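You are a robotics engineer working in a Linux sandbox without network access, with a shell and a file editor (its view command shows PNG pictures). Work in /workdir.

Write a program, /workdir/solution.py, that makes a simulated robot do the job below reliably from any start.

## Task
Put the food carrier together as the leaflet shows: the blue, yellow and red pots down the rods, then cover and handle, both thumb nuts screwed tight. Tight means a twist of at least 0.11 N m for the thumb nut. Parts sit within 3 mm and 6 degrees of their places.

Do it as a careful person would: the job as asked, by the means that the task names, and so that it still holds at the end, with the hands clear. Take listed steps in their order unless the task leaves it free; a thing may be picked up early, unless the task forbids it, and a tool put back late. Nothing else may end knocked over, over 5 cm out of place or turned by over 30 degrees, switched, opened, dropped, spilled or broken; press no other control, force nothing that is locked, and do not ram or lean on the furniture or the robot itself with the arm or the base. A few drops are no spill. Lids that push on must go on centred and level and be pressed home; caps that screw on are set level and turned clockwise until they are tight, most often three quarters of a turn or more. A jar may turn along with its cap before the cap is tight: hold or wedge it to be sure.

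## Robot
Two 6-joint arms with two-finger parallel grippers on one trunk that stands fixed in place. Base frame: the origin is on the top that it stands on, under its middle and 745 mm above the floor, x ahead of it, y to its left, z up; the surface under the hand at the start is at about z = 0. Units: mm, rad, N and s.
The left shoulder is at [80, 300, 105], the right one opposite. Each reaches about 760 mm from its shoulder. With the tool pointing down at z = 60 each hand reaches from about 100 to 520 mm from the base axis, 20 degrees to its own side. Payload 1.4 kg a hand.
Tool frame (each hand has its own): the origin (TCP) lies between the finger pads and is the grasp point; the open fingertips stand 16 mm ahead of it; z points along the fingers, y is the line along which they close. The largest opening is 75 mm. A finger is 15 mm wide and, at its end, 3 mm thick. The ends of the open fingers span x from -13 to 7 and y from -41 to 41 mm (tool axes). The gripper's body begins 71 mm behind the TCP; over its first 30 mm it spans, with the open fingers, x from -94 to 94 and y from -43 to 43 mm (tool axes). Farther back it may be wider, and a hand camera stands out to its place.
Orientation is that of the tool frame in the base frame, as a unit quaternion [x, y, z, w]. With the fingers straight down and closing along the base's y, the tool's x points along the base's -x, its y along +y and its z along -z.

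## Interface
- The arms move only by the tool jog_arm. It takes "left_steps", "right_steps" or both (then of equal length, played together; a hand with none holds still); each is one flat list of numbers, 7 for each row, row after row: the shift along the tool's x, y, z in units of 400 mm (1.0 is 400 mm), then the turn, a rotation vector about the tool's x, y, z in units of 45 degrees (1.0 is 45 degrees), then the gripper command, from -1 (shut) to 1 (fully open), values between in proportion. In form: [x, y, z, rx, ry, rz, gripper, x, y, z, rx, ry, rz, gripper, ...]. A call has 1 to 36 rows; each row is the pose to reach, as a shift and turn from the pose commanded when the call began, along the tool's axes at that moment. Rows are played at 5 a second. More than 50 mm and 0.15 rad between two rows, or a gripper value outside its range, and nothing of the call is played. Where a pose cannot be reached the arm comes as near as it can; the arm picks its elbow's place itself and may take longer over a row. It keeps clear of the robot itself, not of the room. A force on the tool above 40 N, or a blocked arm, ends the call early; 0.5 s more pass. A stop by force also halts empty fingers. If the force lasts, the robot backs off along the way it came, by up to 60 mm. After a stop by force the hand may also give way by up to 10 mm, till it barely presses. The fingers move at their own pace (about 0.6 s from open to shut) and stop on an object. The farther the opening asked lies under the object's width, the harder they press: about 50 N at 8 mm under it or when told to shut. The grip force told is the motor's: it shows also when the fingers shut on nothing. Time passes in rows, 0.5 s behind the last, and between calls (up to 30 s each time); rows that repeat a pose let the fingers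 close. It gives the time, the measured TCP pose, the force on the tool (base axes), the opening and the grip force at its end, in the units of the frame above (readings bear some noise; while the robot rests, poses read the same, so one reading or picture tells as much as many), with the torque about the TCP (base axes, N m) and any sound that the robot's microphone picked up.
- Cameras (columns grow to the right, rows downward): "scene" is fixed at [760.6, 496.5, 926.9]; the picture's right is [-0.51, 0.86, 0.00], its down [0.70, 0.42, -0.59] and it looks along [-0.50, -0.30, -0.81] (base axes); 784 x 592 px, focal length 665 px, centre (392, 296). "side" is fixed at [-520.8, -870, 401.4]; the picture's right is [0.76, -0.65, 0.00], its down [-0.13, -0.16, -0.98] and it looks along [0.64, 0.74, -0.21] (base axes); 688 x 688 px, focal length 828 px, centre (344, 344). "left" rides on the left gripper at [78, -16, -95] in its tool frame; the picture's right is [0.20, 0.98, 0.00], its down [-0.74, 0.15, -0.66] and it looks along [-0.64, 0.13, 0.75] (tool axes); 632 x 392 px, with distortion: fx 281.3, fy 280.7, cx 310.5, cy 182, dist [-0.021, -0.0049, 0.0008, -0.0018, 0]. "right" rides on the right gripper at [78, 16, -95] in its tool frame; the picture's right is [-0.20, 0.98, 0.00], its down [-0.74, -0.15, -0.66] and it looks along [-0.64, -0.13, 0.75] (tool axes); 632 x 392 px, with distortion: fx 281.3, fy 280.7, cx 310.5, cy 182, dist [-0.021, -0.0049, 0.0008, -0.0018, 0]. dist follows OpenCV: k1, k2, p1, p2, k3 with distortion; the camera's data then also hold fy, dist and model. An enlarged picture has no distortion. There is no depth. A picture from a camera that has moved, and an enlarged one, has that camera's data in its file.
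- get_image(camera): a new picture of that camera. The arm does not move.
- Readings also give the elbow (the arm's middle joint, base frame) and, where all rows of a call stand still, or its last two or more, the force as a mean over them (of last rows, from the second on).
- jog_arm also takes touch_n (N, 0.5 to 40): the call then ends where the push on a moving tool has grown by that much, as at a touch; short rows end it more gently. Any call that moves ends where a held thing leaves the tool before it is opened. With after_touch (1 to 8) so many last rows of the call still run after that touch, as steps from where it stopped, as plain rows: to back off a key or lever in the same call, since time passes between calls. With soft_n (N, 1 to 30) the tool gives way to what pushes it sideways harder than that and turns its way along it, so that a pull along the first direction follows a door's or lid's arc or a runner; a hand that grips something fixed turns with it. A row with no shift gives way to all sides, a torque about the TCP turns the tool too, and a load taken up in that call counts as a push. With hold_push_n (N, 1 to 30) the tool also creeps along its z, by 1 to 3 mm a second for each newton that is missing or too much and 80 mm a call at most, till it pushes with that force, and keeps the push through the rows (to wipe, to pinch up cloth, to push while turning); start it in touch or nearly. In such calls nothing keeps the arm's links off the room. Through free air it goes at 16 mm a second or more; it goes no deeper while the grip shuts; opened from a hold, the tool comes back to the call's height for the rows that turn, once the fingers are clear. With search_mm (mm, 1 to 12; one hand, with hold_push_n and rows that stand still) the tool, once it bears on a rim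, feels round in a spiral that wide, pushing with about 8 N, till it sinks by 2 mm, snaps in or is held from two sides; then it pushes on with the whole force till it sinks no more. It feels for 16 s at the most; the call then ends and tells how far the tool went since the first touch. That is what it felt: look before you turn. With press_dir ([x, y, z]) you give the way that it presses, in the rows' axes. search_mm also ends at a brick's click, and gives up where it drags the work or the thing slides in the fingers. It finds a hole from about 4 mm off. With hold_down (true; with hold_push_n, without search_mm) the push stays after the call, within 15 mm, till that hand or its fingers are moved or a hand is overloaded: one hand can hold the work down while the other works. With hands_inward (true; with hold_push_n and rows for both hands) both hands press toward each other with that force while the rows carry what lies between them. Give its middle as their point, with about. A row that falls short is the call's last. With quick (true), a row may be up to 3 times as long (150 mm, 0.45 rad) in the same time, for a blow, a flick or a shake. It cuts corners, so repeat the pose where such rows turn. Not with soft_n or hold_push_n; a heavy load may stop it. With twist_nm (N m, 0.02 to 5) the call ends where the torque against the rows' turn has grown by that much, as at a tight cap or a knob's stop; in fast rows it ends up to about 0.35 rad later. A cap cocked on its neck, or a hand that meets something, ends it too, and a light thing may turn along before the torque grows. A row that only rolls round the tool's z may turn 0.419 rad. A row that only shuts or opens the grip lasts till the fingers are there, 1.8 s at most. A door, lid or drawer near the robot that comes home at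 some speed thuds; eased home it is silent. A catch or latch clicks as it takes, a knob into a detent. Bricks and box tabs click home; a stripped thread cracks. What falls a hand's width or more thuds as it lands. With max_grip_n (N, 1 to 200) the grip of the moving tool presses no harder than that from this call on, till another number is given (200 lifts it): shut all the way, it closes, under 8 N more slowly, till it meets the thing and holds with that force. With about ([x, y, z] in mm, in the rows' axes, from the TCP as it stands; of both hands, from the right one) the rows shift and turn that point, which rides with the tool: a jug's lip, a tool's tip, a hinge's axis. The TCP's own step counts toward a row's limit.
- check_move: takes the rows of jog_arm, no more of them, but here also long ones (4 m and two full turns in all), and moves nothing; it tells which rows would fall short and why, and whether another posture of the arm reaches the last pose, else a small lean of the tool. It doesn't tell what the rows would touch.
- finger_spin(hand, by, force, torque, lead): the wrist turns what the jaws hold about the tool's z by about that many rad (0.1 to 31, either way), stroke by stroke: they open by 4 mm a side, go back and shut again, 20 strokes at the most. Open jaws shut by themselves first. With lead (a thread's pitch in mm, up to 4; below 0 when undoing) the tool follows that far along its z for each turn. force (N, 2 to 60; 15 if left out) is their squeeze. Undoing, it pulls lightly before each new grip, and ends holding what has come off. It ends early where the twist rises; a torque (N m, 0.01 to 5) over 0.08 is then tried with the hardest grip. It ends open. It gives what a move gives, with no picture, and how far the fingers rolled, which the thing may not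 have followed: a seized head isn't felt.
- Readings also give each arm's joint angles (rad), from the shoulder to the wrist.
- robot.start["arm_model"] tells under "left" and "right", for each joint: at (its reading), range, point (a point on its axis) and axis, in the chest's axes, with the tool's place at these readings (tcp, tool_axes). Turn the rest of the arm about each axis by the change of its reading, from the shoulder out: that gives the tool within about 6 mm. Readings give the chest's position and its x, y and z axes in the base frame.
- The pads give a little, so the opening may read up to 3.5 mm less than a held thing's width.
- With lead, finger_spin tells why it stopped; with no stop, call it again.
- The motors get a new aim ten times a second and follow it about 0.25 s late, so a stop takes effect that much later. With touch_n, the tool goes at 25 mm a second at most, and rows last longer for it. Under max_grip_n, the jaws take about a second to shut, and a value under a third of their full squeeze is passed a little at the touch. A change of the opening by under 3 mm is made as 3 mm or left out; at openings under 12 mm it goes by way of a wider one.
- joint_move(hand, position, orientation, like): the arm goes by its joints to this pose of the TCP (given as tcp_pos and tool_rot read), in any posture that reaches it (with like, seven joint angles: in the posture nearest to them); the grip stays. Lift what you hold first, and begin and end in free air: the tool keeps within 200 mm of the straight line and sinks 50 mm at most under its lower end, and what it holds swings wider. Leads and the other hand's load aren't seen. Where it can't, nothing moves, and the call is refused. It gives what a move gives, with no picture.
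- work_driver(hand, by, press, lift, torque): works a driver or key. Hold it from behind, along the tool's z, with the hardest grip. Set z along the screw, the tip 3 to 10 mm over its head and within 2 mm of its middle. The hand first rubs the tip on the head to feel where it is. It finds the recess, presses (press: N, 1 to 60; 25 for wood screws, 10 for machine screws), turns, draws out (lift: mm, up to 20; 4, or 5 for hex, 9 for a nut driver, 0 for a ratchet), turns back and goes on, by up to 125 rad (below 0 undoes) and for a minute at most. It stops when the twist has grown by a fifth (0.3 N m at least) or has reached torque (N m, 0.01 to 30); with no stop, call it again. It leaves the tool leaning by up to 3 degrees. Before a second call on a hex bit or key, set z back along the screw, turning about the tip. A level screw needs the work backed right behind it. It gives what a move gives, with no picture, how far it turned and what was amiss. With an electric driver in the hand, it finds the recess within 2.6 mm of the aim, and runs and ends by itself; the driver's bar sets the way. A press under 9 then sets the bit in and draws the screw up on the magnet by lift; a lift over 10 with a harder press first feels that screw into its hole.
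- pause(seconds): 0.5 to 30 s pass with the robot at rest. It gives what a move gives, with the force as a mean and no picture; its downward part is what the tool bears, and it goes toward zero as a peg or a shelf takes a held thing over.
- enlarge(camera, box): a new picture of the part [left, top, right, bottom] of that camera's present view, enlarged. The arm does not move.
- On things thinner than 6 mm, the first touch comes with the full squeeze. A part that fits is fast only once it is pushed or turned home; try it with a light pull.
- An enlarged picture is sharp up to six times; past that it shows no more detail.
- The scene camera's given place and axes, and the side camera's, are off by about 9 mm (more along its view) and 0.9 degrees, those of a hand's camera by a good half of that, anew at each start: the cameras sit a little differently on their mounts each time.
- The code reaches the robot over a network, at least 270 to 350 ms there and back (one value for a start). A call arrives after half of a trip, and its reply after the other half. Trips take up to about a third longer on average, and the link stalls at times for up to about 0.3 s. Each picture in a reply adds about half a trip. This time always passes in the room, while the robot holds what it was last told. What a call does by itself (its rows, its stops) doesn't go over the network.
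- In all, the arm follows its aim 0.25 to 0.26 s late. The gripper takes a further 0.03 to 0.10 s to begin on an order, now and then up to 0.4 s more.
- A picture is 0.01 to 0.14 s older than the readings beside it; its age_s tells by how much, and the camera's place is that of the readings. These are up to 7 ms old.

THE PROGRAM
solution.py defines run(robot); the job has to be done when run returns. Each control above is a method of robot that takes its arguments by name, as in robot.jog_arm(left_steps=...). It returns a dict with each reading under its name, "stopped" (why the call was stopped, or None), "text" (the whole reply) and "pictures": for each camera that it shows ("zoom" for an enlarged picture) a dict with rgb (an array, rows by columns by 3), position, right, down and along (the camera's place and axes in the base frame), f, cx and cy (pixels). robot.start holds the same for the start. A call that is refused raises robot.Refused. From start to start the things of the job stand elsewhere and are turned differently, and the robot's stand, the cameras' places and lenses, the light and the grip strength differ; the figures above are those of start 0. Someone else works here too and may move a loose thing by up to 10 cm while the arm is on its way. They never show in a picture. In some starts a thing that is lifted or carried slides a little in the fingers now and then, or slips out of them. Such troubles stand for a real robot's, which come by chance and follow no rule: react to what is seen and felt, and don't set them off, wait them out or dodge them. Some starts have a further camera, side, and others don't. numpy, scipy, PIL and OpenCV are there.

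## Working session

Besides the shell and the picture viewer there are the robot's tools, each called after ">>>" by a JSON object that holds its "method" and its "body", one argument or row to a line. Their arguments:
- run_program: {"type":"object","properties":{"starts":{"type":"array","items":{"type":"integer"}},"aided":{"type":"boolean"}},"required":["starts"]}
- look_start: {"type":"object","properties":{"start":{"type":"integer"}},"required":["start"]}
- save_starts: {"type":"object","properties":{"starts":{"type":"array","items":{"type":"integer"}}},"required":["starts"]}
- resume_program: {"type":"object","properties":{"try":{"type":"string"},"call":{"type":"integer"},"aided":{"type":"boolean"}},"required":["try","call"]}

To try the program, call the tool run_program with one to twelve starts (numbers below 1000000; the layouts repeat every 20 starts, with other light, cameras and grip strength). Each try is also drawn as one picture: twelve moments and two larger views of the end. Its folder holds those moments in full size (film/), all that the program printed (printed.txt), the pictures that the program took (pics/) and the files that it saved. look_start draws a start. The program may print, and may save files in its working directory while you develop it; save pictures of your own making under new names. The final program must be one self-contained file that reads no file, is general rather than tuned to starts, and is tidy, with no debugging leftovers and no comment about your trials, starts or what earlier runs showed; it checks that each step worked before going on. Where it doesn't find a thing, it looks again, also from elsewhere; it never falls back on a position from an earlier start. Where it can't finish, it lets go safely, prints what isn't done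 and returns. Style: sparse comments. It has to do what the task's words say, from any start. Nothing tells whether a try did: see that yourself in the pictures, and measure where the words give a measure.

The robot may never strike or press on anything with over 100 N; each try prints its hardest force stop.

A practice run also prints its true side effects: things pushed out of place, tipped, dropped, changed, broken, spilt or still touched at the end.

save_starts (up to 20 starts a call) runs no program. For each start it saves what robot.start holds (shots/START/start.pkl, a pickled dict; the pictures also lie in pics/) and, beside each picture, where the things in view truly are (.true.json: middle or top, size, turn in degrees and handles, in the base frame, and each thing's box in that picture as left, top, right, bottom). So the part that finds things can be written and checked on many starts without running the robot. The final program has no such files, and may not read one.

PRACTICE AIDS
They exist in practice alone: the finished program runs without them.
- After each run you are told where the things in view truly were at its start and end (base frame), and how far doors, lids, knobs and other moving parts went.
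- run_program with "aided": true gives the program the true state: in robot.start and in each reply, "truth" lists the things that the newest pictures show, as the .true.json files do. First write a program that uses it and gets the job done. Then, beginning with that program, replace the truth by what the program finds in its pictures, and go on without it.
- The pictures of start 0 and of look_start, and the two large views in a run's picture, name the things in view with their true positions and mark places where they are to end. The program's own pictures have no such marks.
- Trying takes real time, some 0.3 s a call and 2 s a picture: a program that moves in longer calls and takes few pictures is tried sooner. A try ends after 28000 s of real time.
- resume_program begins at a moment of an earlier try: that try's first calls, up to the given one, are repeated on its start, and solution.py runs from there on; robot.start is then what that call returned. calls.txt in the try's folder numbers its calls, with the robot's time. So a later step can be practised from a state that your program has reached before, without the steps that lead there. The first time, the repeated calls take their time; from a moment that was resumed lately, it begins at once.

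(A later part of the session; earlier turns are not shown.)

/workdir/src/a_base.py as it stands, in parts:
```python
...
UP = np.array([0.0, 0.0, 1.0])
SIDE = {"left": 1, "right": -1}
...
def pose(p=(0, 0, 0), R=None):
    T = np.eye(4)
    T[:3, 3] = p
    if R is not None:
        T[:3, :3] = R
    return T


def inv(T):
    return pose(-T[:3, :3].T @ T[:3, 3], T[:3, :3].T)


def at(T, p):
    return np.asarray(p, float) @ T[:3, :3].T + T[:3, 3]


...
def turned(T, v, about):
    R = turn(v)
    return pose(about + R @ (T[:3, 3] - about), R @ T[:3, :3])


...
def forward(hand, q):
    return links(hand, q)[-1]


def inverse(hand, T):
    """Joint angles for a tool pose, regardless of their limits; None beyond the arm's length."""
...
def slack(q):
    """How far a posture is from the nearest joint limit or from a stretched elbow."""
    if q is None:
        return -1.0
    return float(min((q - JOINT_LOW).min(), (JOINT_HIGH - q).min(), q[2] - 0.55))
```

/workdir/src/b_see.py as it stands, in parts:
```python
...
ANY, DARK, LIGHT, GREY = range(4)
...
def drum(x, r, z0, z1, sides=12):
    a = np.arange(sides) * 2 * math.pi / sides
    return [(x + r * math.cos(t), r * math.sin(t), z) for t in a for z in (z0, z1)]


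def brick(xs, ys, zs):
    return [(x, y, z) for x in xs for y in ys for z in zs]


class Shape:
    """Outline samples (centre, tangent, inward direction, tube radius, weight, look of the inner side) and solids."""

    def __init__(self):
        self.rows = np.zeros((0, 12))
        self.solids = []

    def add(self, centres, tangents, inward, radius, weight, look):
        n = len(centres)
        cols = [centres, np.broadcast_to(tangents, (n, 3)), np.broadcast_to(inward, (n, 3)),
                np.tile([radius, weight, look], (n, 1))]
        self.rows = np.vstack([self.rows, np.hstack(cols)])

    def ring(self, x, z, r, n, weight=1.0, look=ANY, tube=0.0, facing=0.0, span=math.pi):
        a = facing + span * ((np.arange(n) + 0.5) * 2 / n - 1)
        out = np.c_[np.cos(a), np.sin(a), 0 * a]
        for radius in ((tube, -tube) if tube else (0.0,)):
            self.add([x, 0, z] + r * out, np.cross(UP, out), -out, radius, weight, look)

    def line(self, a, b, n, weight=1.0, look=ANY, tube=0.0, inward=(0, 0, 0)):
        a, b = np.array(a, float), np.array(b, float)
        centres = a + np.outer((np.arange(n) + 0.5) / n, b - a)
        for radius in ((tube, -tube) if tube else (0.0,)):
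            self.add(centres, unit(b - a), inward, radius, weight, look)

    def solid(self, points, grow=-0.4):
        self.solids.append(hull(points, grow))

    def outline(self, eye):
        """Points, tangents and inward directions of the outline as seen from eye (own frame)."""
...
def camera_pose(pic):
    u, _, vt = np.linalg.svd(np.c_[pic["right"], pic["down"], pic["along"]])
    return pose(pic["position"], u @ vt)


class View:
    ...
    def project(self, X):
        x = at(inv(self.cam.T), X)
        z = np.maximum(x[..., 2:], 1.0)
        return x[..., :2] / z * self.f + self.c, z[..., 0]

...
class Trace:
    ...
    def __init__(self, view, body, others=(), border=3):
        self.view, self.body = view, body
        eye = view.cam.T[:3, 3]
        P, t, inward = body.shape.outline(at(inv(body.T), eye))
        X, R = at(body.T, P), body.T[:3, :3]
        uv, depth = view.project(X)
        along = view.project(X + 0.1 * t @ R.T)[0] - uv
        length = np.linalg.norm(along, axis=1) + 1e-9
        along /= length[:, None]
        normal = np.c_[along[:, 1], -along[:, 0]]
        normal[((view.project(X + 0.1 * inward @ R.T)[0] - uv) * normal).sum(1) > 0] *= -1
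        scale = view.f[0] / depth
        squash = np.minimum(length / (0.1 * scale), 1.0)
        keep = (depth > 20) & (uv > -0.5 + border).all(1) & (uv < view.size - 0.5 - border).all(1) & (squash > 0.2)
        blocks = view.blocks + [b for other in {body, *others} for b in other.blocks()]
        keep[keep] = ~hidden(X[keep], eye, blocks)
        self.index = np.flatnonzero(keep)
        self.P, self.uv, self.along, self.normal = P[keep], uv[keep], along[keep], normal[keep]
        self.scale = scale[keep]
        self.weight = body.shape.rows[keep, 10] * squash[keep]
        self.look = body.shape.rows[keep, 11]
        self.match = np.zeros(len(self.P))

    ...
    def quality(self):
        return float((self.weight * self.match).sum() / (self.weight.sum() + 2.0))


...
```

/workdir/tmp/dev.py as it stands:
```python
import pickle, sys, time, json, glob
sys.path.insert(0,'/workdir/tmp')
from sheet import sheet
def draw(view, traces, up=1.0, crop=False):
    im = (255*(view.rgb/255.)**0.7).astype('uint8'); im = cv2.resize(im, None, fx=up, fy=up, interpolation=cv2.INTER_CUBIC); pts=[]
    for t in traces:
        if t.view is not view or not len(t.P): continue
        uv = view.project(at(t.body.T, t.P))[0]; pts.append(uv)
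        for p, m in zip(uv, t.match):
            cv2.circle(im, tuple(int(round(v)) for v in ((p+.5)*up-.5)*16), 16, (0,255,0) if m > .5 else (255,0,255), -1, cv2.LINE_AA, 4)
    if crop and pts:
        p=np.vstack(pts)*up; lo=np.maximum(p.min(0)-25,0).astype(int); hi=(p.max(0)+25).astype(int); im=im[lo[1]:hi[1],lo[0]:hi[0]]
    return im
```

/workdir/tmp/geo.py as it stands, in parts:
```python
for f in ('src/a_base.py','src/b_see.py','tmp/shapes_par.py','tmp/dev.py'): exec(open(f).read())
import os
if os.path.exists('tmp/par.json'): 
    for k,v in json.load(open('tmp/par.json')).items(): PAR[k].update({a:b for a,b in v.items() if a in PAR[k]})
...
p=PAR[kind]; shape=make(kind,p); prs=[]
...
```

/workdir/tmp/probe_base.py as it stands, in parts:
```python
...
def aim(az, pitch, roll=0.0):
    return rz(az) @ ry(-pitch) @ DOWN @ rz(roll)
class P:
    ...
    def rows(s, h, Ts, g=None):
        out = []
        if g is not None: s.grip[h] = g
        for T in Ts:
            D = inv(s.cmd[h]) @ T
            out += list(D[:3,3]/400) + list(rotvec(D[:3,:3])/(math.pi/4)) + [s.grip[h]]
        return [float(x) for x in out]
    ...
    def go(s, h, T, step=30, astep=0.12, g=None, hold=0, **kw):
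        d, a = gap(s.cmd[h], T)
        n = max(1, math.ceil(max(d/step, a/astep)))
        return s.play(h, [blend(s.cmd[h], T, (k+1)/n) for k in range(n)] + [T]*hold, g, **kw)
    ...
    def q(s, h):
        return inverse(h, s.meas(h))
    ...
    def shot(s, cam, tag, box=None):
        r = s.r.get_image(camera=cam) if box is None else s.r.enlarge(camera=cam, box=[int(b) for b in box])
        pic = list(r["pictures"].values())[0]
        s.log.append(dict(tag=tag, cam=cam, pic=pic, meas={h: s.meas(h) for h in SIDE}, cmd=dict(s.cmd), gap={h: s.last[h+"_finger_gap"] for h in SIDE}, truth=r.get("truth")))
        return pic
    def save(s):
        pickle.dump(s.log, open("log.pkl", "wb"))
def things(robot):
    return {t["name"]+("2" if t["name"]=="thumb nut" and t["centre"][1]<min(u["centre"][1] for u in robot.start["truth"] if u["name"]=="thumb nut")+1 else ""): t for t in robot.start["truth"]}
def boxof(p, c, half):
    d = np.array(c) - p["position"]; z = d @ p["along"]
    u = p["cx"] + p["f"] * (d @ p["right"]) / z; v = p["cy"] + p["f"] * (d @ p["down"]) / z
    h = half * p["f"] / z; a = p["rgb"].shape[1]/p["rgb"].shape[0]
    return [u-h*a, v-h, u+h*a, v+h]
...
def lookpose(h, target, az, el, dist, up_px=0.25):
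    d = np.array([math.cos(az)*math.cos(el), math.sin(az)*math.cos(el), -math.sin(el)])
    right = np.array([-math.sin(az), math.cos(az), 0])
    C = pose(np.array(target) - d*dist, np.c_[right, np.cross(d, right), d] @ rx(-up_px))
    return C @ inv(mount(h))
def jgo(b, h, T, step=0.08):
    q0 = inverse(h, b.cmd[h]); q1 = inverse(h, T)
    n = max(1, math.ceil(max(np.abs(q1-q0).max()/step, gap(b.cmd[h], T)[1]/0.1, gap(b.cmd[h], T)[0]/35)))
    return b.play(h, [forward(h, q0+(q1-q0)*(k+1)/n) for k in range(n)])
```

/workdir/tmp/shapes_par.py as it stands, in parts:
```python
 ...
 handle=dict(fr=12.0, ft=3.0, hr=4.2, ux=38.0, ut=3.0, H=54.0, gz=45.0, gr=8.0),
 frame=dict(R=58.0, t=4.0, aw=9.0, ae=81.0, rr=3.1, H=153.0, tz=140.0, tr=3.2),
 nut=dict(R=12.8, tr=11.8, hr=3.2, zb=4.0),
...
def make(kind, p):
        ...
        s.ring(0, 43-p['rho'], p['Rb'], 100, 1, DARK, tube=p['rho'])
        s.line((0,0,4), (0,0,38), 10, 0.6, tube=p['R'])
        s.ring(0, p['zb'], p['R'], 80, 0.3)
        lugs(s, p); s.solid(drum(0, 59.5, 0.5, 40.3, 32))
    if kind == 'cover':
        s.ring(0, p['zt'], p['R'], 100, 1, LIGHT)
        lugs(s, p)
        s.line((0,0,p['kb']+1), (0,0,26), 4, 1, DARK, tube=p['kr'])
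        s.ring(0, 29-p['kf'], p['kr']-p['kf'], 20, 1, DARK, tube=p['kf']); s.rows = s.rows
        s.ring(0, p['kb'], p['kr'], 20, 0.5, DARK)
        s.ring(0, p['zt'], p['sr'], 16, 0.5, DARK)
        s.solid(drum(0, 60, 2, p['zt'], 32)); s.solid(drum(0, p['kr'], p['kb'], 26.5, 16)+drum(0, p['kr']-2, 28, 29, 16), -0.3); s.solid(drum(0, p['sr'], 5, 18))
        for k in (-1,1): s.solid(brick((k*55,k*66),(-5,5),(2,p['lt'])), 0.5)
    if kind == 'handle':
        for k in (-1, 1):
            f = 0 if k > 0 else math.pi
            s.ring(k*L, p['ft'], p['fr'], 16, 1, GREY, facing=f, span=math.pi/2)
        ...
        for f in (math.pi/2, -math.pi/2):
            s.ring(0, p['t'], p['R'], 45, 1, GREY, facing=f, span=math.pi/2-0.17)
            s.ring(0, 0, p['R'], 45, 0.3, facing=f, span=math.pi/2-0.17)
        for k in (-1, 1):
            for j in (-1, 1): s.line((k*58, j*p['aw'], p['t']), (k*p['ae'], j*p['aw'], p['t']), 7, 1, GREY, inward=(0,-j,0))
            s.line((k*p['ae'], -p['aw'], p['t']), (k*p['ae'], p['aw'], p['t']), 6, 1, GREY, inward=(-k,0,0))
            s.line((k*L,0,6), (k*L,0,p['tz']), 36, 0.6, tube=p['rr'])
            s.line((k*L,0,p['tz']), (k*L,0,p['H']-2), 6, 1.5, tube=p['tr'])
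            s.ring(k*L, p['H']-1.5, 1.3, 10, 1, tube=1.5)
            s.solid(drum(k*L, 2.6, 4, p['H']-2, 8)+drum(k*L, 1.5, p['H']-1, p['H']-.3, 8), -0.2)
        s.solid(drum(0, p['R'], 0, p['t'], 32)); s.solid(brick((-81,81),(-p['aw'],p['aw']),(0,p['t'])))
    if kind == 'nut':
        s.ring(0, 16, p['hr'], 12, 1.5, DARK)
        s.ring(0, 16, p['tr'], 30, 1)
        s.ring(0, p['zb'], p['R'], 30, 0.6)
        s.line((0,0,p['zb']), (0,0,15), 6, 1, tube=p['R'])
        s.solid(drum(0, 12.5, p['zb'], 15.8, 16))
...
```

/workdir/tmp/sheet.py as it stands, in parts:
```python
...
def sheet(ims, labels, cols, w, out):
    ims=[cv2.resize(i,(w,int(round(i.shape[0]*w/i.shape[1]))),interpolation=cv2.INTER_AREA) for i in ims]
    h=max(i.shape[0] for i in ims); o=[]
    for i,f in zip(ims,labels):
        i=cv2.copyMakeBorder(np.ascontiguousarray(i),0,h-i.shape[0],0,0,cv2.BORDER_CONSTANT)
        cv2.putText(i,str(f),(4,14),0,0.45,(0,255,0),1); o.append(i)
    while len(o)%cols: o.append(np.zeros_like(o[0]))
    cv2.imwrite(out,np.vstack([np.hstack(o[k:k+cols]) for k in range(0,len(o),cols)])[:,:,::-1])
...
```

View /workdir/tmp/a.png

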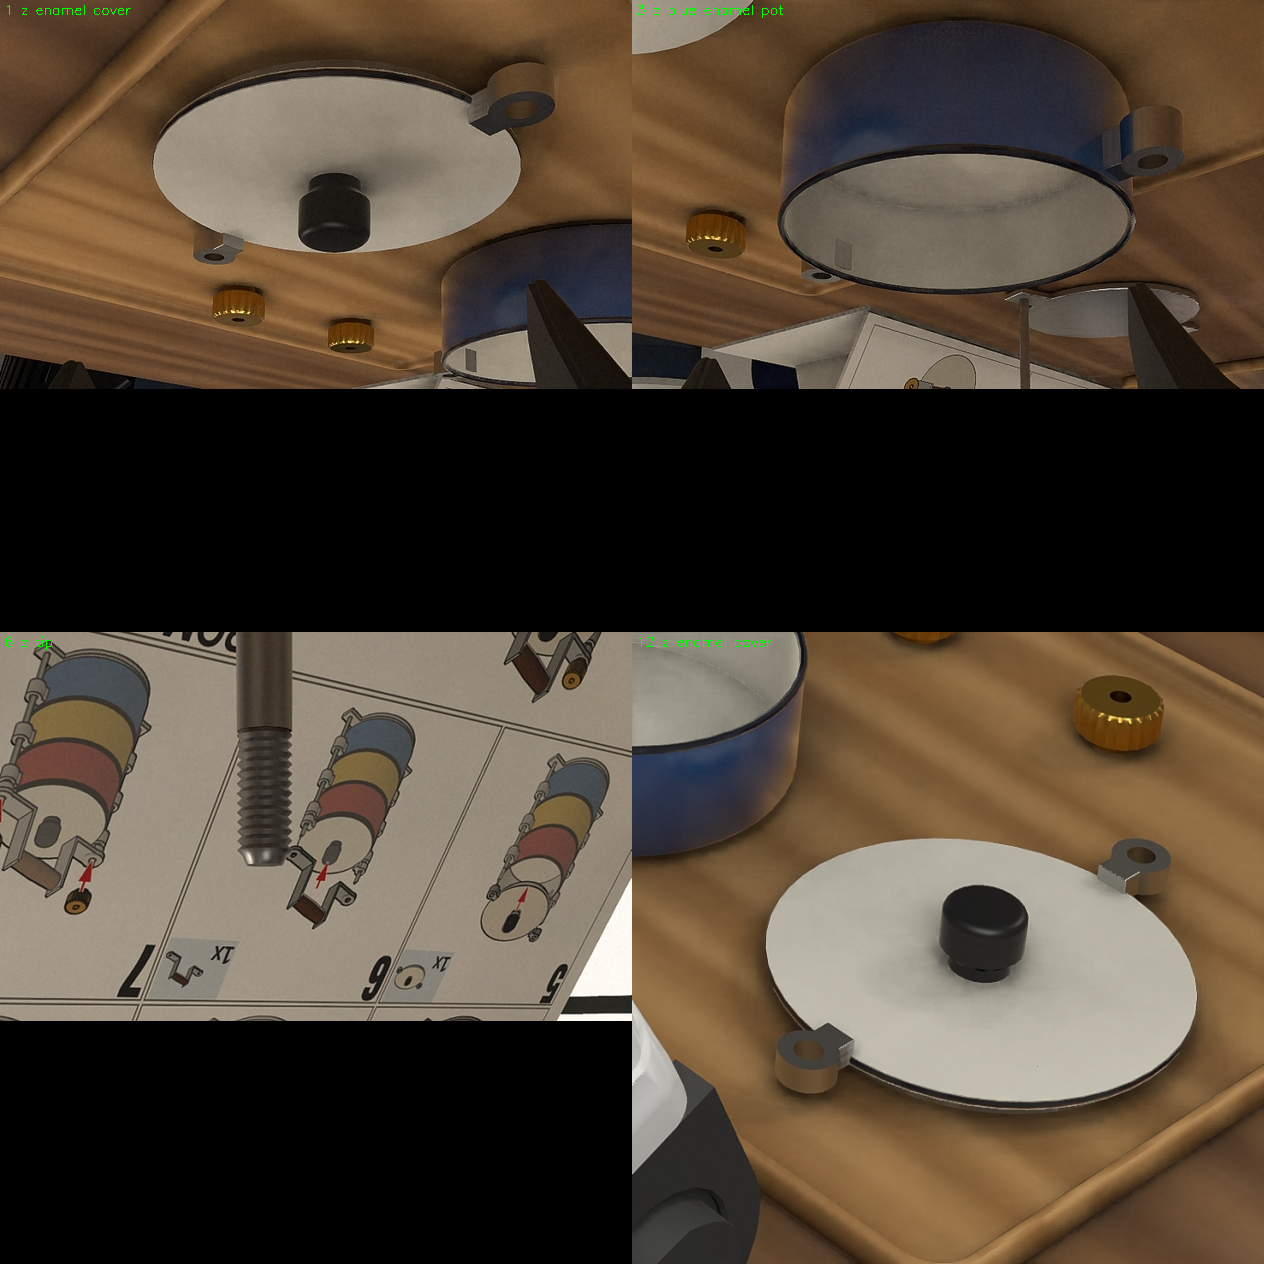

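```bash
cd /workdir; python3 - <<'E'
import json
s=open('src/b_see.py').read()
s=s.replace('''"""Outline samples (centre, tangent, inward direction, tube radius, weight, look of the inner side) and solids."""''','''"""Outline samples (centre, tangent, inward, tube radius, weight, look of the inner side, far only) and solids."""''')
s=s.replace("np.zeros((0, 12))","np.zeros((0, 13))").replace("def add(self, centres, tangents, inward, radius, weight, look):","def add(self, centres, tangents, inward, radius, weight, look, far=False):").replace("np.tile([radius, weight, look], (n, 1))","np.tile([radius, weight, look, far], (n, 1))")
s=s.replace('''tube=0.0, facing=0.0, span=math.pi):''','''tube=0.0, facing=0.0, span=math.pi, far=False):''')
s=s.replace('''        for radius in ((tube, -tube) if tube else (0.0,)):
            self.add([x, 0, z] + r * out, np.cross(UP, out), -out, radius, weight, look)''','''        for radius in ((tube, -tube) if tube and not far else (tube,)):
            self.add([x, 0, z] + r * out, np.cross(UP, out), -out, radius, weight, look, far)''')
s=s.replace('''        P, t, inward = body.shape.outline(at(inv(body.T), eye))
''','''        rows, local = body.shape.rows, at(inv(body.T), eye)
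        P, t, inward = body.shape.outline(local)
''')
s=s.replace('''        blocks = view.blocks + [b''','''        keep &= (rows[:, 12] == 0) | (((local - P) * rows[:, 6:9]).sum(1) > 0)
        blocks = view.blocks + [b''').replace("body.shape.rows[keep,","rows[keep,")
open('src/b_see.py','w').write(s)
s=open('tmp/shapes_par.py').read()
s=s.replace("s.ring(k*L, p['H']-1.5, 1.3, 10, 1, tube=1.5)","s.ring(k*L, p['H']-0.5, p['fl'], 12, 1.5, tube=0.5, far=True)").replace("tz=140.0,","tz=138.0, fl=1.4,")
s=s.replace("s.ring(0, 29-p['kf'], p['kr']-p['kf'], 20, 1, DARK, tube=p['kf']); s.rows = s.rows","s.ring(0, 29-p['kf'], p['kr']-p['kf'], 24, 1, DARK, tube=p['kf'], far=True)")
open('tmp/shapes_par.py','w').write(s)
P=json.load(open('tmp/par.json')); P['frame'].update(H=152.5,tz=138,t=4); json.dump(P,open('tmp/par.json','w'))
E
for i in 1 2; do python3 tmp/geo.py cover | head -1; python3 tmp/geo.py frame tz| head -1; done; python3 - <<'E'
import sys; sys.argv=['','frame','tz']
exec(open('tmp/geo.py').read())
ims=[]
for t in trs:
  for k in (-1,1):
    for z in (148,):
      uv,d=t.view.project(at(t.body.T,[[k*72,0,z]])); s=t.view.f[0]/d[0]; u,v=uv[0]
      if s>3 and 12*s<u<t.view.size[0]-12*s and 9*s<v<t.view.size[1]-9*s:
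        up=10/s; im=draw(t.view,[t],up); ims.append(im[max(0,int(v*up-110)):int(v*up+110),int(u*up-100):int(u*up+100)])
sheet(ims,range(len(ims)),6,200,'tmp/a.png')
E
```

```text
cover {'R': '60.27±0.04', 'zt': '9.12±0.28', 'lt': '14.27±0.28', 'lb': '6.18±0.30', 'lr': '8.52±0.03', 'hr': '3.93±0.03', 'kr': '11.71±0.04', 'kb': '16.06±0.29', 'kf': '2.62±0.51', 'sr': '8.64±0.09'}
frame {'R': '57.94±0.03', 't': '3.08±0.14', 'aw': '9.09±0.04', 'ae': '81.01±0.07', 'rr': '2.89±0.02', 'H': '150.54±0.20', 'fl': '-0.04±0.12', 'tr': '2.82±0.02'}
cover {'R': '60.27±0.04', 'zt': '9.12±0.28', 'lt': '14.27±0.28', 'lb': '6.18±0.30', 'lr': '8.52±0.03', 'hr': '3.93±0.03', 'kr': '11.71±0.04', 'kb': '16.06±0.29', 'kf': '2.62±0.51', 'sr': '8.64±0.09'}
frame {'R': '57.97±0.03', 't': '-0.07±0.06', 'aw': '9.09±0.04', 'ae': '81.04±0.07', 'rr': '2.89±0.02', 'H': '146.96±0.16', 'fl': '-0.04±0.12', 'tr': '2.78±0.02'}
frame {'R': '57.97±0.03', 't': '-0.07±0.06', 'aw': '9.08±0.04', 'ae': '80.90±0.07', 'rr': '2.89±0.02', 'H': '147.22±0.16', 'fl': '-2.32±0.11', 'tr': '2.79±0.02'}
scene 0.84 [ 7.8 -8.2  9.8] [0.7 0.6 0.1]
left 0.82 [-6.5  6.9  1.4] [-1.3 -0.3 -0.8]
left 0.78 [-9.4  6.8  1.9] [-0.7 -0.  -1. ]
left 0.8 [-10.7   5.5   0.7] [-1.  -0.1 -1. ]
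right 0.82 [ -6.5  14.3 -13.4] [ 0.2 -1.4 -1.7]
right 0.62 [  1.4   0.4 -11.2] [ 1.4 -0.7  0.3]
right 0.67 [-5.  -0.5  3.8] [-0.8 -0.7 -0.7]
right 0.81 [ -5.1  14.5 -11.3] [ 0.4 -1.2 -1.6]
right 0.81 [-8.1 12.8 -3.5] [-0.5 -1.1 -1.7]
scene 0.84 [ 7.2 -7.5 10.7] [0.7 0.5 0.2]
side 0.26 [-4.1 -1.9  3.4] [ 0.4 -0.6  0.4]
scene 0.82 [-4.2 -7.6 10.6] [-0.3 -0.2  0.5]
scene 0.68 [-0.8 -2.6  1.1] [-0.1 -0.5  0.3]
```

View /workdir/tmp/a.png

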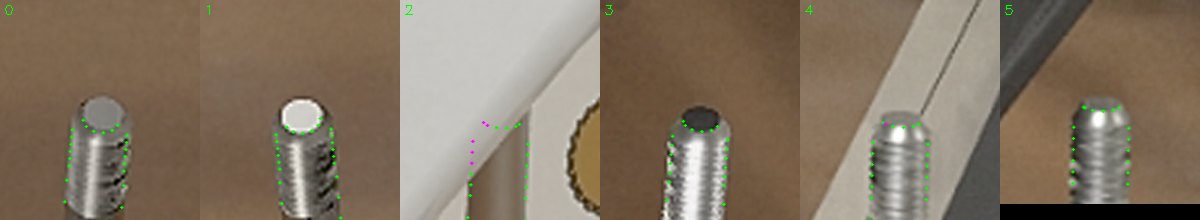

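```bash
cd /workdir; python3 - <<'E'
import json
s=open('tmp/shapes_par.py').read()
s=s.replace("s.ring(k*L, p['H']-0.5, p['fl'], 12, 1.5, tube=0.5, far=True)","s.ring(k*L, p['H'], p['fl'], 10, 1.5)")
open('tmp/shapes_par.py','w').write(s)
P=json.load(open('tmp/par.json')); P['frame'].update(H=153,tz=138,t=5.3,fl=1.8); json.dump(P,open('tmp/par.json','w'))
E
python3 - <<'E'
import sys; sys.argv=['','frame','tz']
exec(open('tmp/geo.py').read())
ims=[]
for t in trs:
  for k in (-1,1):
    for z,x,m in ((148,72,10),(2,68,5)):
      uv,d=t.view.project(at(t.body.T,[[k*x,0,z]])); s=t.view.f[0]/d[0]; u,v=uv[0]
      if s>2.5 and t.quality()>.65 and 20*s<u<t.view.size[0]-20*s and 9*s<v<t.view.size[1]-9*s:
        up=m/s; im=draw(t.view,[t],up); ims.append(im[max(0,int(v*up-110)):int(v*up+110),int(u*up-100):int(u*up+100)])
sheet(ims,range(len(ims)),6,200,'tmp/a.png')
E
```

```text
frame {'R': '57.94±0.03', 't': '5.84±0.15', 'aw': '9.10±0.04', 'ae': '80.84±0.07', 'rr': '2.91±0.02', 'H': '152.98±0.20', 'fl': '2.03±0.04', 'tr': '2.83±0.02'}
scene 0.83 [ 8.5 -9.1 13.6] [0.7 0.7 0. ]
left 0.81 [-7.   7.   6.2] [-1.3 -0.5 -0.8]
left 0.78 [-8.1  8.7  3.1] [-0.8 -0.5 -1.5]
left 0.78 [-10.6   6.    6.2] [-1.  -0.1 -1.1]
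right 0.8 [-6.3 14.3 -7.7] [ 0.2 -1.4 -1.7]
right 0.77 [-4.4 13.2 -5.1] [ 0.5 -1.1 -1.5]
right 0.66 [-5.  -0.6 11. ] [-1.  -0.7 -0.7]
right 0.8 [-5.2 14.6 -5.5] [ 0.4 -1.2 -1.6]
right 0.8 [-8.3 12.5  2.4] [-0.5 -1.1 -1.8]
scene 0.82 [ 8.3 -9.1 14. ] [0.7 0.7 0. ]
side 0.28 [-0.3 -5.2  4.8] [ 0.7 -0.8  0.6]
scene 0.81 [-3.3 -6.7 16. ] [-0.3 -0.2  0.5]
scene 0.68 [-10.3  -8.9  20.6] [-0.4 -0.5  0.2]
```

View /workdir/tmp/a.png

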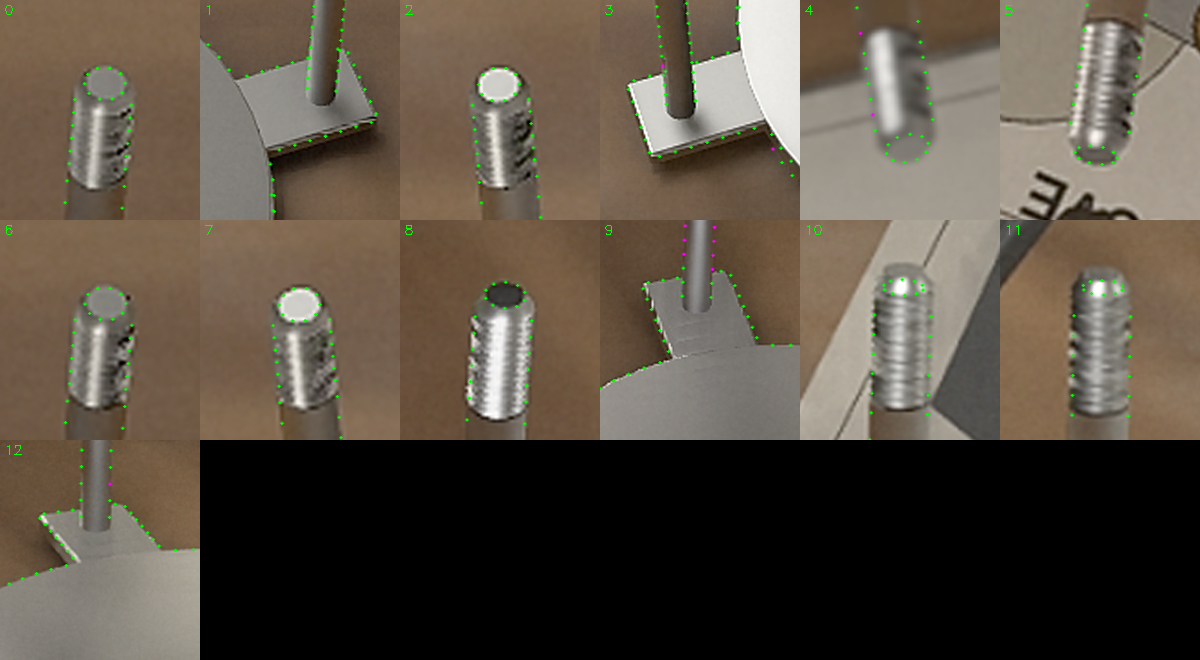

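```bash
cd /workdir; cat > src/c_parts.py <<'E'


# ------------------------------------------------------------ part models
# Each in its own frame: z up from its underside, x along the line of the two rods.

PITCH = 72.0
ROD_TOP = 153.0
TRAY = 5.0


def add_lugs(s, z0, z1):
    for k, facing in ((1, 0.0), (-1, math.pi)):
        x = k * PITCH
        s.ring(x, z1, 8.5, 18, 1.0, GREY, facing=facing, span=2.3)
        s.ring(x, z1, 3.9, 12)
        s.ring(x, z0, 8.5, 14, 0.4, facing=facing, span=2.3)
        s.line((x, 0, z0), (x, 0, z1), 4, 0.5, tube=8.5)
        s.solid(drum(x, 8.5, z0, z1))


def pot_shape():
    s = Shape()
    s.ring(0, 42.0, 59.27, 90, 0.8, DARK, tube=0.98)
    s.line((0, 0, 6), (0, 0, 38), 10, 0.6, tube=59.95)
    s.ring(0, 4.6, 59.95, 70, 0.4)
    add_lugs(s, 27.3, 39.3)
    s.solid(drum(0, 60, 4.2, 40.6, 24))
    return s


def cover_shape():
    s = Shape()
    s.ring(0, 9.0, 60.25, 100, 1.0, LIGHT)
    add_lugs(s, 6.1, 14.1)
    s.line((0, 0, 17), (0, 0, 26), 4, 1.0, DARK, tube=11.7)
    s.ring(0, 26.3, 9.1, 24, 1.0, DARK, tube=2.6, far=True)
    s.ring(0, 16.0, 11.7, 20, 0.3, DARK)
    s.ring(0, 9.0, 8.6, 16, 0.5, DARK)
    s.solid(drum(0, 60, 4, 9, 24))
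    s.solid(drum(0, 11.5, 16, 26.3, 16) + drum(0, 9, 28, 29, 16))
    s.solid(drum(0, 8.6, 8, 18))
    for k in (1, -1):
        s.solid(brick((k * 56, k * 64), (-5, 5), (6, 13)), 0.5)
    return s


def handle_shape():
    s = Shape()
    for k, facing in ((1, 0.0), (-1, math.pi)):
        x, outer, inner = k * PITCH, k * 34.7, k * 32.2
        s.ring(x, 4, 11.8, 16, 1.0, GREY, facing=facing, span=math.pi / 2)
        s.ring(x, 0, 11.8, 16, 0.3, facing=facing, span=math.pi / 2)
        s.ring(x, 4, 3.85, 12)
        for j in (1, -1):
            s.line((outer, j * 11, 4), (x, j * 11, 4), 10, 1.0, GREY, inward=(0, -j, 0))
            for side in (outer, inner):
                s.line((side, j * 11, 4), (side, j * 11, 54), 12, 0.5)
        for side in (outer, inner):
            s.line((side, -11, 54), (side, 11, 54), 8, 0.7)
        s.solid(brick((inner, outer), (-11, 11), (0, 54)))
        s.solid(brick((inner,), (-11, 11), (0, 4)) + drum(x, 11.3, 0, 4))
    s.line((-30, 0, 45.2), (30, 0, 45.2), 18, 1.0, tube=8.2)
    s.solid([(z, y, 45.2 + x) for x, y, z in drum(0, 8.2, -33, 33)])
    return s


def frame_shape():
    s = Shape()
    for facing in (math.pi / 2, -math.pi / 2):
        s.ring(0, 6, 57.95, 45, 1.0, GREY, facing=facing, span=1.4)
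        s.ring(0, 0, 57.95, 45, 0.25, facing=facing, span=1.4)
    for k in (1, -1):
        x = k * PITCH
        for j in (1, -1):
            s.line((k * 58, j * 9, 5.5), (k * 81, j * 9, 5.5), 7, 1.0, GREY, inward=(0, -j, 0))
        s.line((k * 81, -9, 5.5), (k * 81, 9, 5.5), 6, 1.0, GREY, inward=(-k, 0, 0))
        s.line((x, 0, 8), (x, 0, 138), 34, 0.6, tube=2.92)
        s.line((x, 0, 138), (x, 0, 151), 7, 1.5, tube=2.84)
        s.ring(x, ROD_TOP, 2.0, 10, 1.2)
        s.solid(drum(x, 2.6, 4, 151, 8) + drum(x, 1.7, 152, 152.7, 8), -0.2)
    s.solid(drum(0, 58, 0, 6, 24))
    s.solid(brick((-81, 81), (-9, 9), (0, 5.5)))
    return s


def nut_shape():
    s = Shape()
    s.ring(0, 16, 3.2, 12, 1.5, DARK)
    s.ring(0, 16, 12.0, 30)
    s.ring(0, 5.1, 13.0, 30, 0.6)
    s.line((0, 0, 5.5), (0, 0, 14.5), 6, tube=13.05)
    s.solid(drum(0, 12.7, 5.1, 15, 16) + drum(0, 12, 15.5, 16, 16))
    return s


POT, COVER, HANDLE, FRAME, NUT = pot_shape(), cover_shape(), handle_shape(), frame_shape(), nut_shape()


def finger_points(side, opening):
    """Corners of one finger in the tool frame; side is the sign of its y."""
    rows = ((16, -5, 3), (0, -23, 7), (-25, -54, 16), (-50, -94, 36), (-62, -94, 36))
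    return [(x, side * (opening / 2 + y), z) for z, far, thick in rows for x in (far, 7) for y in (0, thick)]


PALM = brick((-85, 8), (-50, 50), (-82, -58))
WRIST = drum(-44, 34, -250, -80)


def mount(hand):
    s = SIDE[hand]
    return camera_pose({"position": [78, -16 * s, -95], "right": [0.2 * s, 0.98, 0],
                        "down": [-0.74, 0.15 * s, -0.66], "along": [-0.64, 0.13 * s, 0.75]})
E
cat > tmp/p5.py <<'E'
def run(robot):
    b = P(robot); th = things(robot)
    home = {h: pose([250, 300*SIDE[h], 260], aim(0, math.radians(30))) for h in SIDE}
    for h in SIDE:
        b.go(h, pose([330, 300*SIDE[h], 160], aim(0, math.radians(8)))); jgo(b, h, home[h])
    C = lambda n: np.array(th[n]["centre"])
    sc = robot.start["pictures"]["scene"]; w = sc["rgb"].shape[1::-1]*2
    for n in ("carrier frame", "enamel cover", "blue enamel pot", "red enamel pot", "yellow enamel pot"):
        b.shot("scene", "z "+n, np.clip(boxof(sc, C(n), 115 if "frame" in n else 90), 0, w))
    rs = np.random.RandomState(0)
    for h, names in (("left", ("red enamel pot", "yellow enamel pot", "carrier frame")), ("right", ("blue enamel pot", "enamel cover", "carrier frame"))):
        for n in names:
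            c = C(n); az0 = math.atan2(c[1]-300*SIDE[h], c[0]-60); k = 0
            while k < 6:
                T = lookpose(h, c, az0+rs.uniform(-.8,.8), math.radians(rs.uniform(25,65)), rs.uniform(210,290)+(70 if "frame" in n else 0), rs.uniform(.1,.35))
                T = turned(T, T[:3,2]*rs.uniform(-.5,.5), c); q = inverse(h, T)
                if slack(q) < 0.1 or T[2,3] < (215 if "frame" in n else 110) or q[2] > 2.15: continue
                k += 1
                if "frame" in n and k == 1: jgo(b, h, home[h])
                for sgn in ((1, -1) if k <= 2 else (0,)):
                    d = sgn*rs.choice([-1,1], 6)*0.05 if sgn >= 0 else -d
                    if sgn: jgo(b, h, forward(h, q+d))
                    b.prev = b.q(h)
                    jgo(b, h, T)
                    b.shot(h, "v "+n, [60,0,572,320]); b.log[-1]["dir"] = b.q(h)-b.prev; b.log[-1]["q"] = b.last[h+"_joint angles"]
        jgo(b, h, home[h])
    b.log.append(dict(tag="truth", truth=th, start=robot.start))
    b.save()
E
cat src/a_base.py tmp/probe_base.py tmp/p5.py > solution.py
```

```text
(no output)
```

>>> {"method": "run_program", "body": {
  "starts": [8,13,36],
  "aided": true
}}

```text
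start 8: the program ran to its end; ended at 210 s after 133 calls; force stops 0; side effects: none; picture: runs/007_start8/film.png
truly, at the start (base frame, mm): carrier frame middle [375.0, 75.0, 76.0], turned -88.0 degrees; blue enamel pot middle [320.0, -133.0, 27.0], turned 0.0 degrees; yellow enamel pot middle [320.0, 537.0, 27.0], turned 0.0 degrees; red enamel pot middle [320.0, 387.0, 27.0], turned 0.0 degrees; enamel cover middle [320.0, -283.0, 20.0], turned 0.0 degrees; carrying handle middle [455.0, 462.0, 32.0], turned -90.0 degrees; thumb nut middle [452.0, -148.0, 13.0], turned -90.0 degrees; thumb nut middle [452.0, -228.0, 13.0], turned -90.0 degrees; cover tray middle [355.0, -208.0, 6.0], turned -90.0 degrees; pot tray middle [355.0, 462.0, 6.0], turned -90.0 degrees; food carrier leaflet middle [605.0, 127.0, 133.0], turned -90.0 degrees; linen tray middle [505.0, -203.0, -157.0], turned -90.0 degrees
truly, at the end (base frame, mm): carrier frame middle [375.0, 75.0, 76.0], turned -88.0 degrees; blue enamel pot middle [320.0, -133.0, 27.0], turned 0.0 degrees; yellow enamel pot middle [320.0, 537.0, 27.0], turned 0.0 degrees; red enamel pot middle [320.0, 387.0, 27.0], turned 0.0 degrees; enamel cover middle [320.0, -283.0, 20.0], turned 0.0 degrees; carrying handle middle [455.0, 462.0, 32.0], turned -90.0 degrees; thumb nut middle [452.0, -148.0, 13.0], turned -90.0 degrees; thumb nut middle [452.0, -228.0, 13.0], turned -90.0 degrees; cover tray middle [355.0, -208.0, 6.0], turned -90.0 degrees; pot tray middle [355.0, 462.0, 6.0], turned -90.0 degrees; food carrier leaflet middle [605.0, 127.0, 133.0], turned -90.0 degrees
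truly, parts that move: balcony door left sash slides from 0 (shut) to 600 (open) mm: 0 at the start, 0 to 0 on the way, 0 at the end

start 13: the program ran to its end; ended at 201 s after 133 calls; force stops 0; side effects: none; picture: runs/007_start13/film.png
truly, at the start (base frame, mm): carrier frame middle [368.0, 158.0, 76.0], turned -81.0 degrees; blue enamel pot middle [320.0, -133.0, 27.0], turned 0.0 degrees; yellow enamel pot middle [320.0, 537.0, 27.0], turned 0.0 degrees; red enamel pot middle [320.0, 387.0, 27.0], turned 0.0 degrees; enamel cover middle [320.0, -283.0, 20.0], turned 0.0 degrees; carrying handle middle [455.0, 462.0, 32.0], turned -90.0 degrees; thumb nut middle [452.0, -148.0, 13.0], turned -90.0 degrees; thumb nut middle [452.0, -228.0, 13.0], turned -90.0 degrees; cover tray middle [355.0, -208.0, 6.0], turned -90.0 degrees; pot tray middle [355.0, 462.0, 6.0], turned -90.0 degrees; grooved pillar middle [296.0, -313.0, -110.0], turned -90.0 degrees; food carrier leaflet middle [609.0, 120.0, 133.0], turned -90.0 degrees; grooved pillar middle [232.0, -313.0, -110.0], turned -90.0 degrees; folded teal t-shirt middle [506.0, -198.0, -127.0], turned -89.0 degrees; folded teal t-shirt middle [505.0, -206.0, -148.0], turned -91.0 degrees; linen tray middle [505.0, -203.0, -157.0], turned -90.0 degrees
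truly, at the end (base frame, mm): carrier frame middle [368.0, 158.0, 76.0], turned -81.0 degrees; blue enamel pot middle [320.0, -133.0, 27.0], turned 0.0 degrees; yellow enamel pot middle [320.0, 537.0, 27.0], turned 0.0 degrees; red enamel pot middle [320.0, 387.0, 27.0], turned 0.0 degrees; enamel cover middle [320.0, -283.0, 20.0], turned 0.0 degrees; carrying handle middle [455.0, 462.0, 32.0], turned -90.0 degrees; thumb nut middle [452.0, -148.0, 13.0], turned -90.0 degrees; thumb nut middle [452.0, -228.0, 13.0], turned -90.0 degrees; cover tray middle [355.0, -208.0, 6.0], turned -90.0 degrees; pot tray middle [355.0, 462.0, 6.0], turned -90.0 degrees; grooved pillar middle [232.0, -313.0, -110.0], turned -90.0 degrees; grooved pillar middle [296.0, -313.0, -110.0], turned -90.0 degrees; grooved pillar middle [168.0, -313.0, -110.0], turned -90.0 degrees; pane tray middle [200.0, -203.0, -149.0], turned -90.0 degrees; food carrier leaflet middle [609.0, 120.0, 133.0], turned -90.0 degrees
truly, parts that move: balcony door left sash slides from 0 (shut) to 600 (open) mm: 0 at the start, 0 to 0 on the way, 0 at the end

start 36: the program ran to its end; ended at 197 s after 133 calls; force stops 0; side effects: none; picture: runs/007_start36/film.png
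truly, at the start (base frame, mm): carrier frame middle [387.0, 164.0, 76.0], turned -74.0 degrees; blue enamel pot middle [320.0, -133.0, 27.0], turned 0.0 degrees; yellow enamel pot middle [320.0, 537.0, 27.0], turned 0.0 degrees; red enamel pot middle [320.0, 387.0, 27.0], turned 0.0 degrees; enamel cover middle [320.0, -283.0, 20.0], turned 0.0 degrees; carrying handle middle [455.0, 462.0, 32.0], turned -90.0 degrees; thumb nut middle [452.0, -148.0, 13.0], turned -90.0 degrees; thumb nut middle [452.0, -228.0, 13.0], turned -90.0 degrees; cover tray middle [355.0, -208.0, 6.0], turned -90.0 degrees; pot tray middle [355.0, 462.0, 6.0], turned -90.0 degrees; grooved pillar middle [296.0, -313.0, -110.0], turned -90.0 degrees; food carrier leaflet middle [607.0, 121.0, 133.0], turned -89.0 degrees; folded teal t-shirt middle [506.0, -198.0, -127.0], turned -89.0 degrees; folded teal t-shirt middle [505.0, -206.0, -148.0], turned -91.0 degrees; linen tray middle [505.0, -203.0, -157.0], turned -90.0 degrees; pane tray middle [200.0, -203.0, -149.0], turned -90.0 degrees
truly, at the end (base frame, mm): carrier frame middle [387.0, 164.0, 76.0], turned -74.0 degrees; blue enamel pot middle [320.0, -133.0, 27.0], turned 0.0 degrees; yellow enamel pot middle [320.0, 537.0, 27.0], turned 0.0 degrees; red enamel pot middle [320.0, 387.0, 27.0], turned 0.0 degrees; enamel cover middle [320.0, -283.0, 20.0], turned 0.0 degrees; carrying handle middle [455.0, 462.0, 32.0], turned -90.0 degrees; thumb nut middle [452.0, -148.0, 13.0], turned -90.0 degrees; thumb nut middle [452.0, -228.0, 13.0], turned -90.0 degrees; cover tray middle [355.0, -208.0, 6.0], turned -90.0 degrees; pot tray middle [355.0, 462.0, 6.0], turned -90.0 degrees; grooved pillar middle [296.0, -313.0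, -110.0], turned -90.0 degrees; food carrier leaflet middle [607.0, 121.0, 133.0], turned -89.0 degrees; pane tray middle [200.0, -203.0, -149.0], turned -90.0 degrees; brown carton left bottom flap middle [90.0, 272.0, -155.0], turned to 0.0 degrees (shut 90.0, open 0.0)
truly, parts that move: brown carton left bottom flap turns from 90 (shut) to 0 (open) degrees: 0 at the start, 0 to 0 on the way, 0 at the end; brown carton front bottom flap turns from 90 (shut) to 0 (open) degrees: 0 at the start, 0 to 0 on the way, 0 at the end; balcony door left sash slides from 0 (shut) to 600 (open) mm: 0 at the start, 0 to 0 on the way, 0 at the end
```

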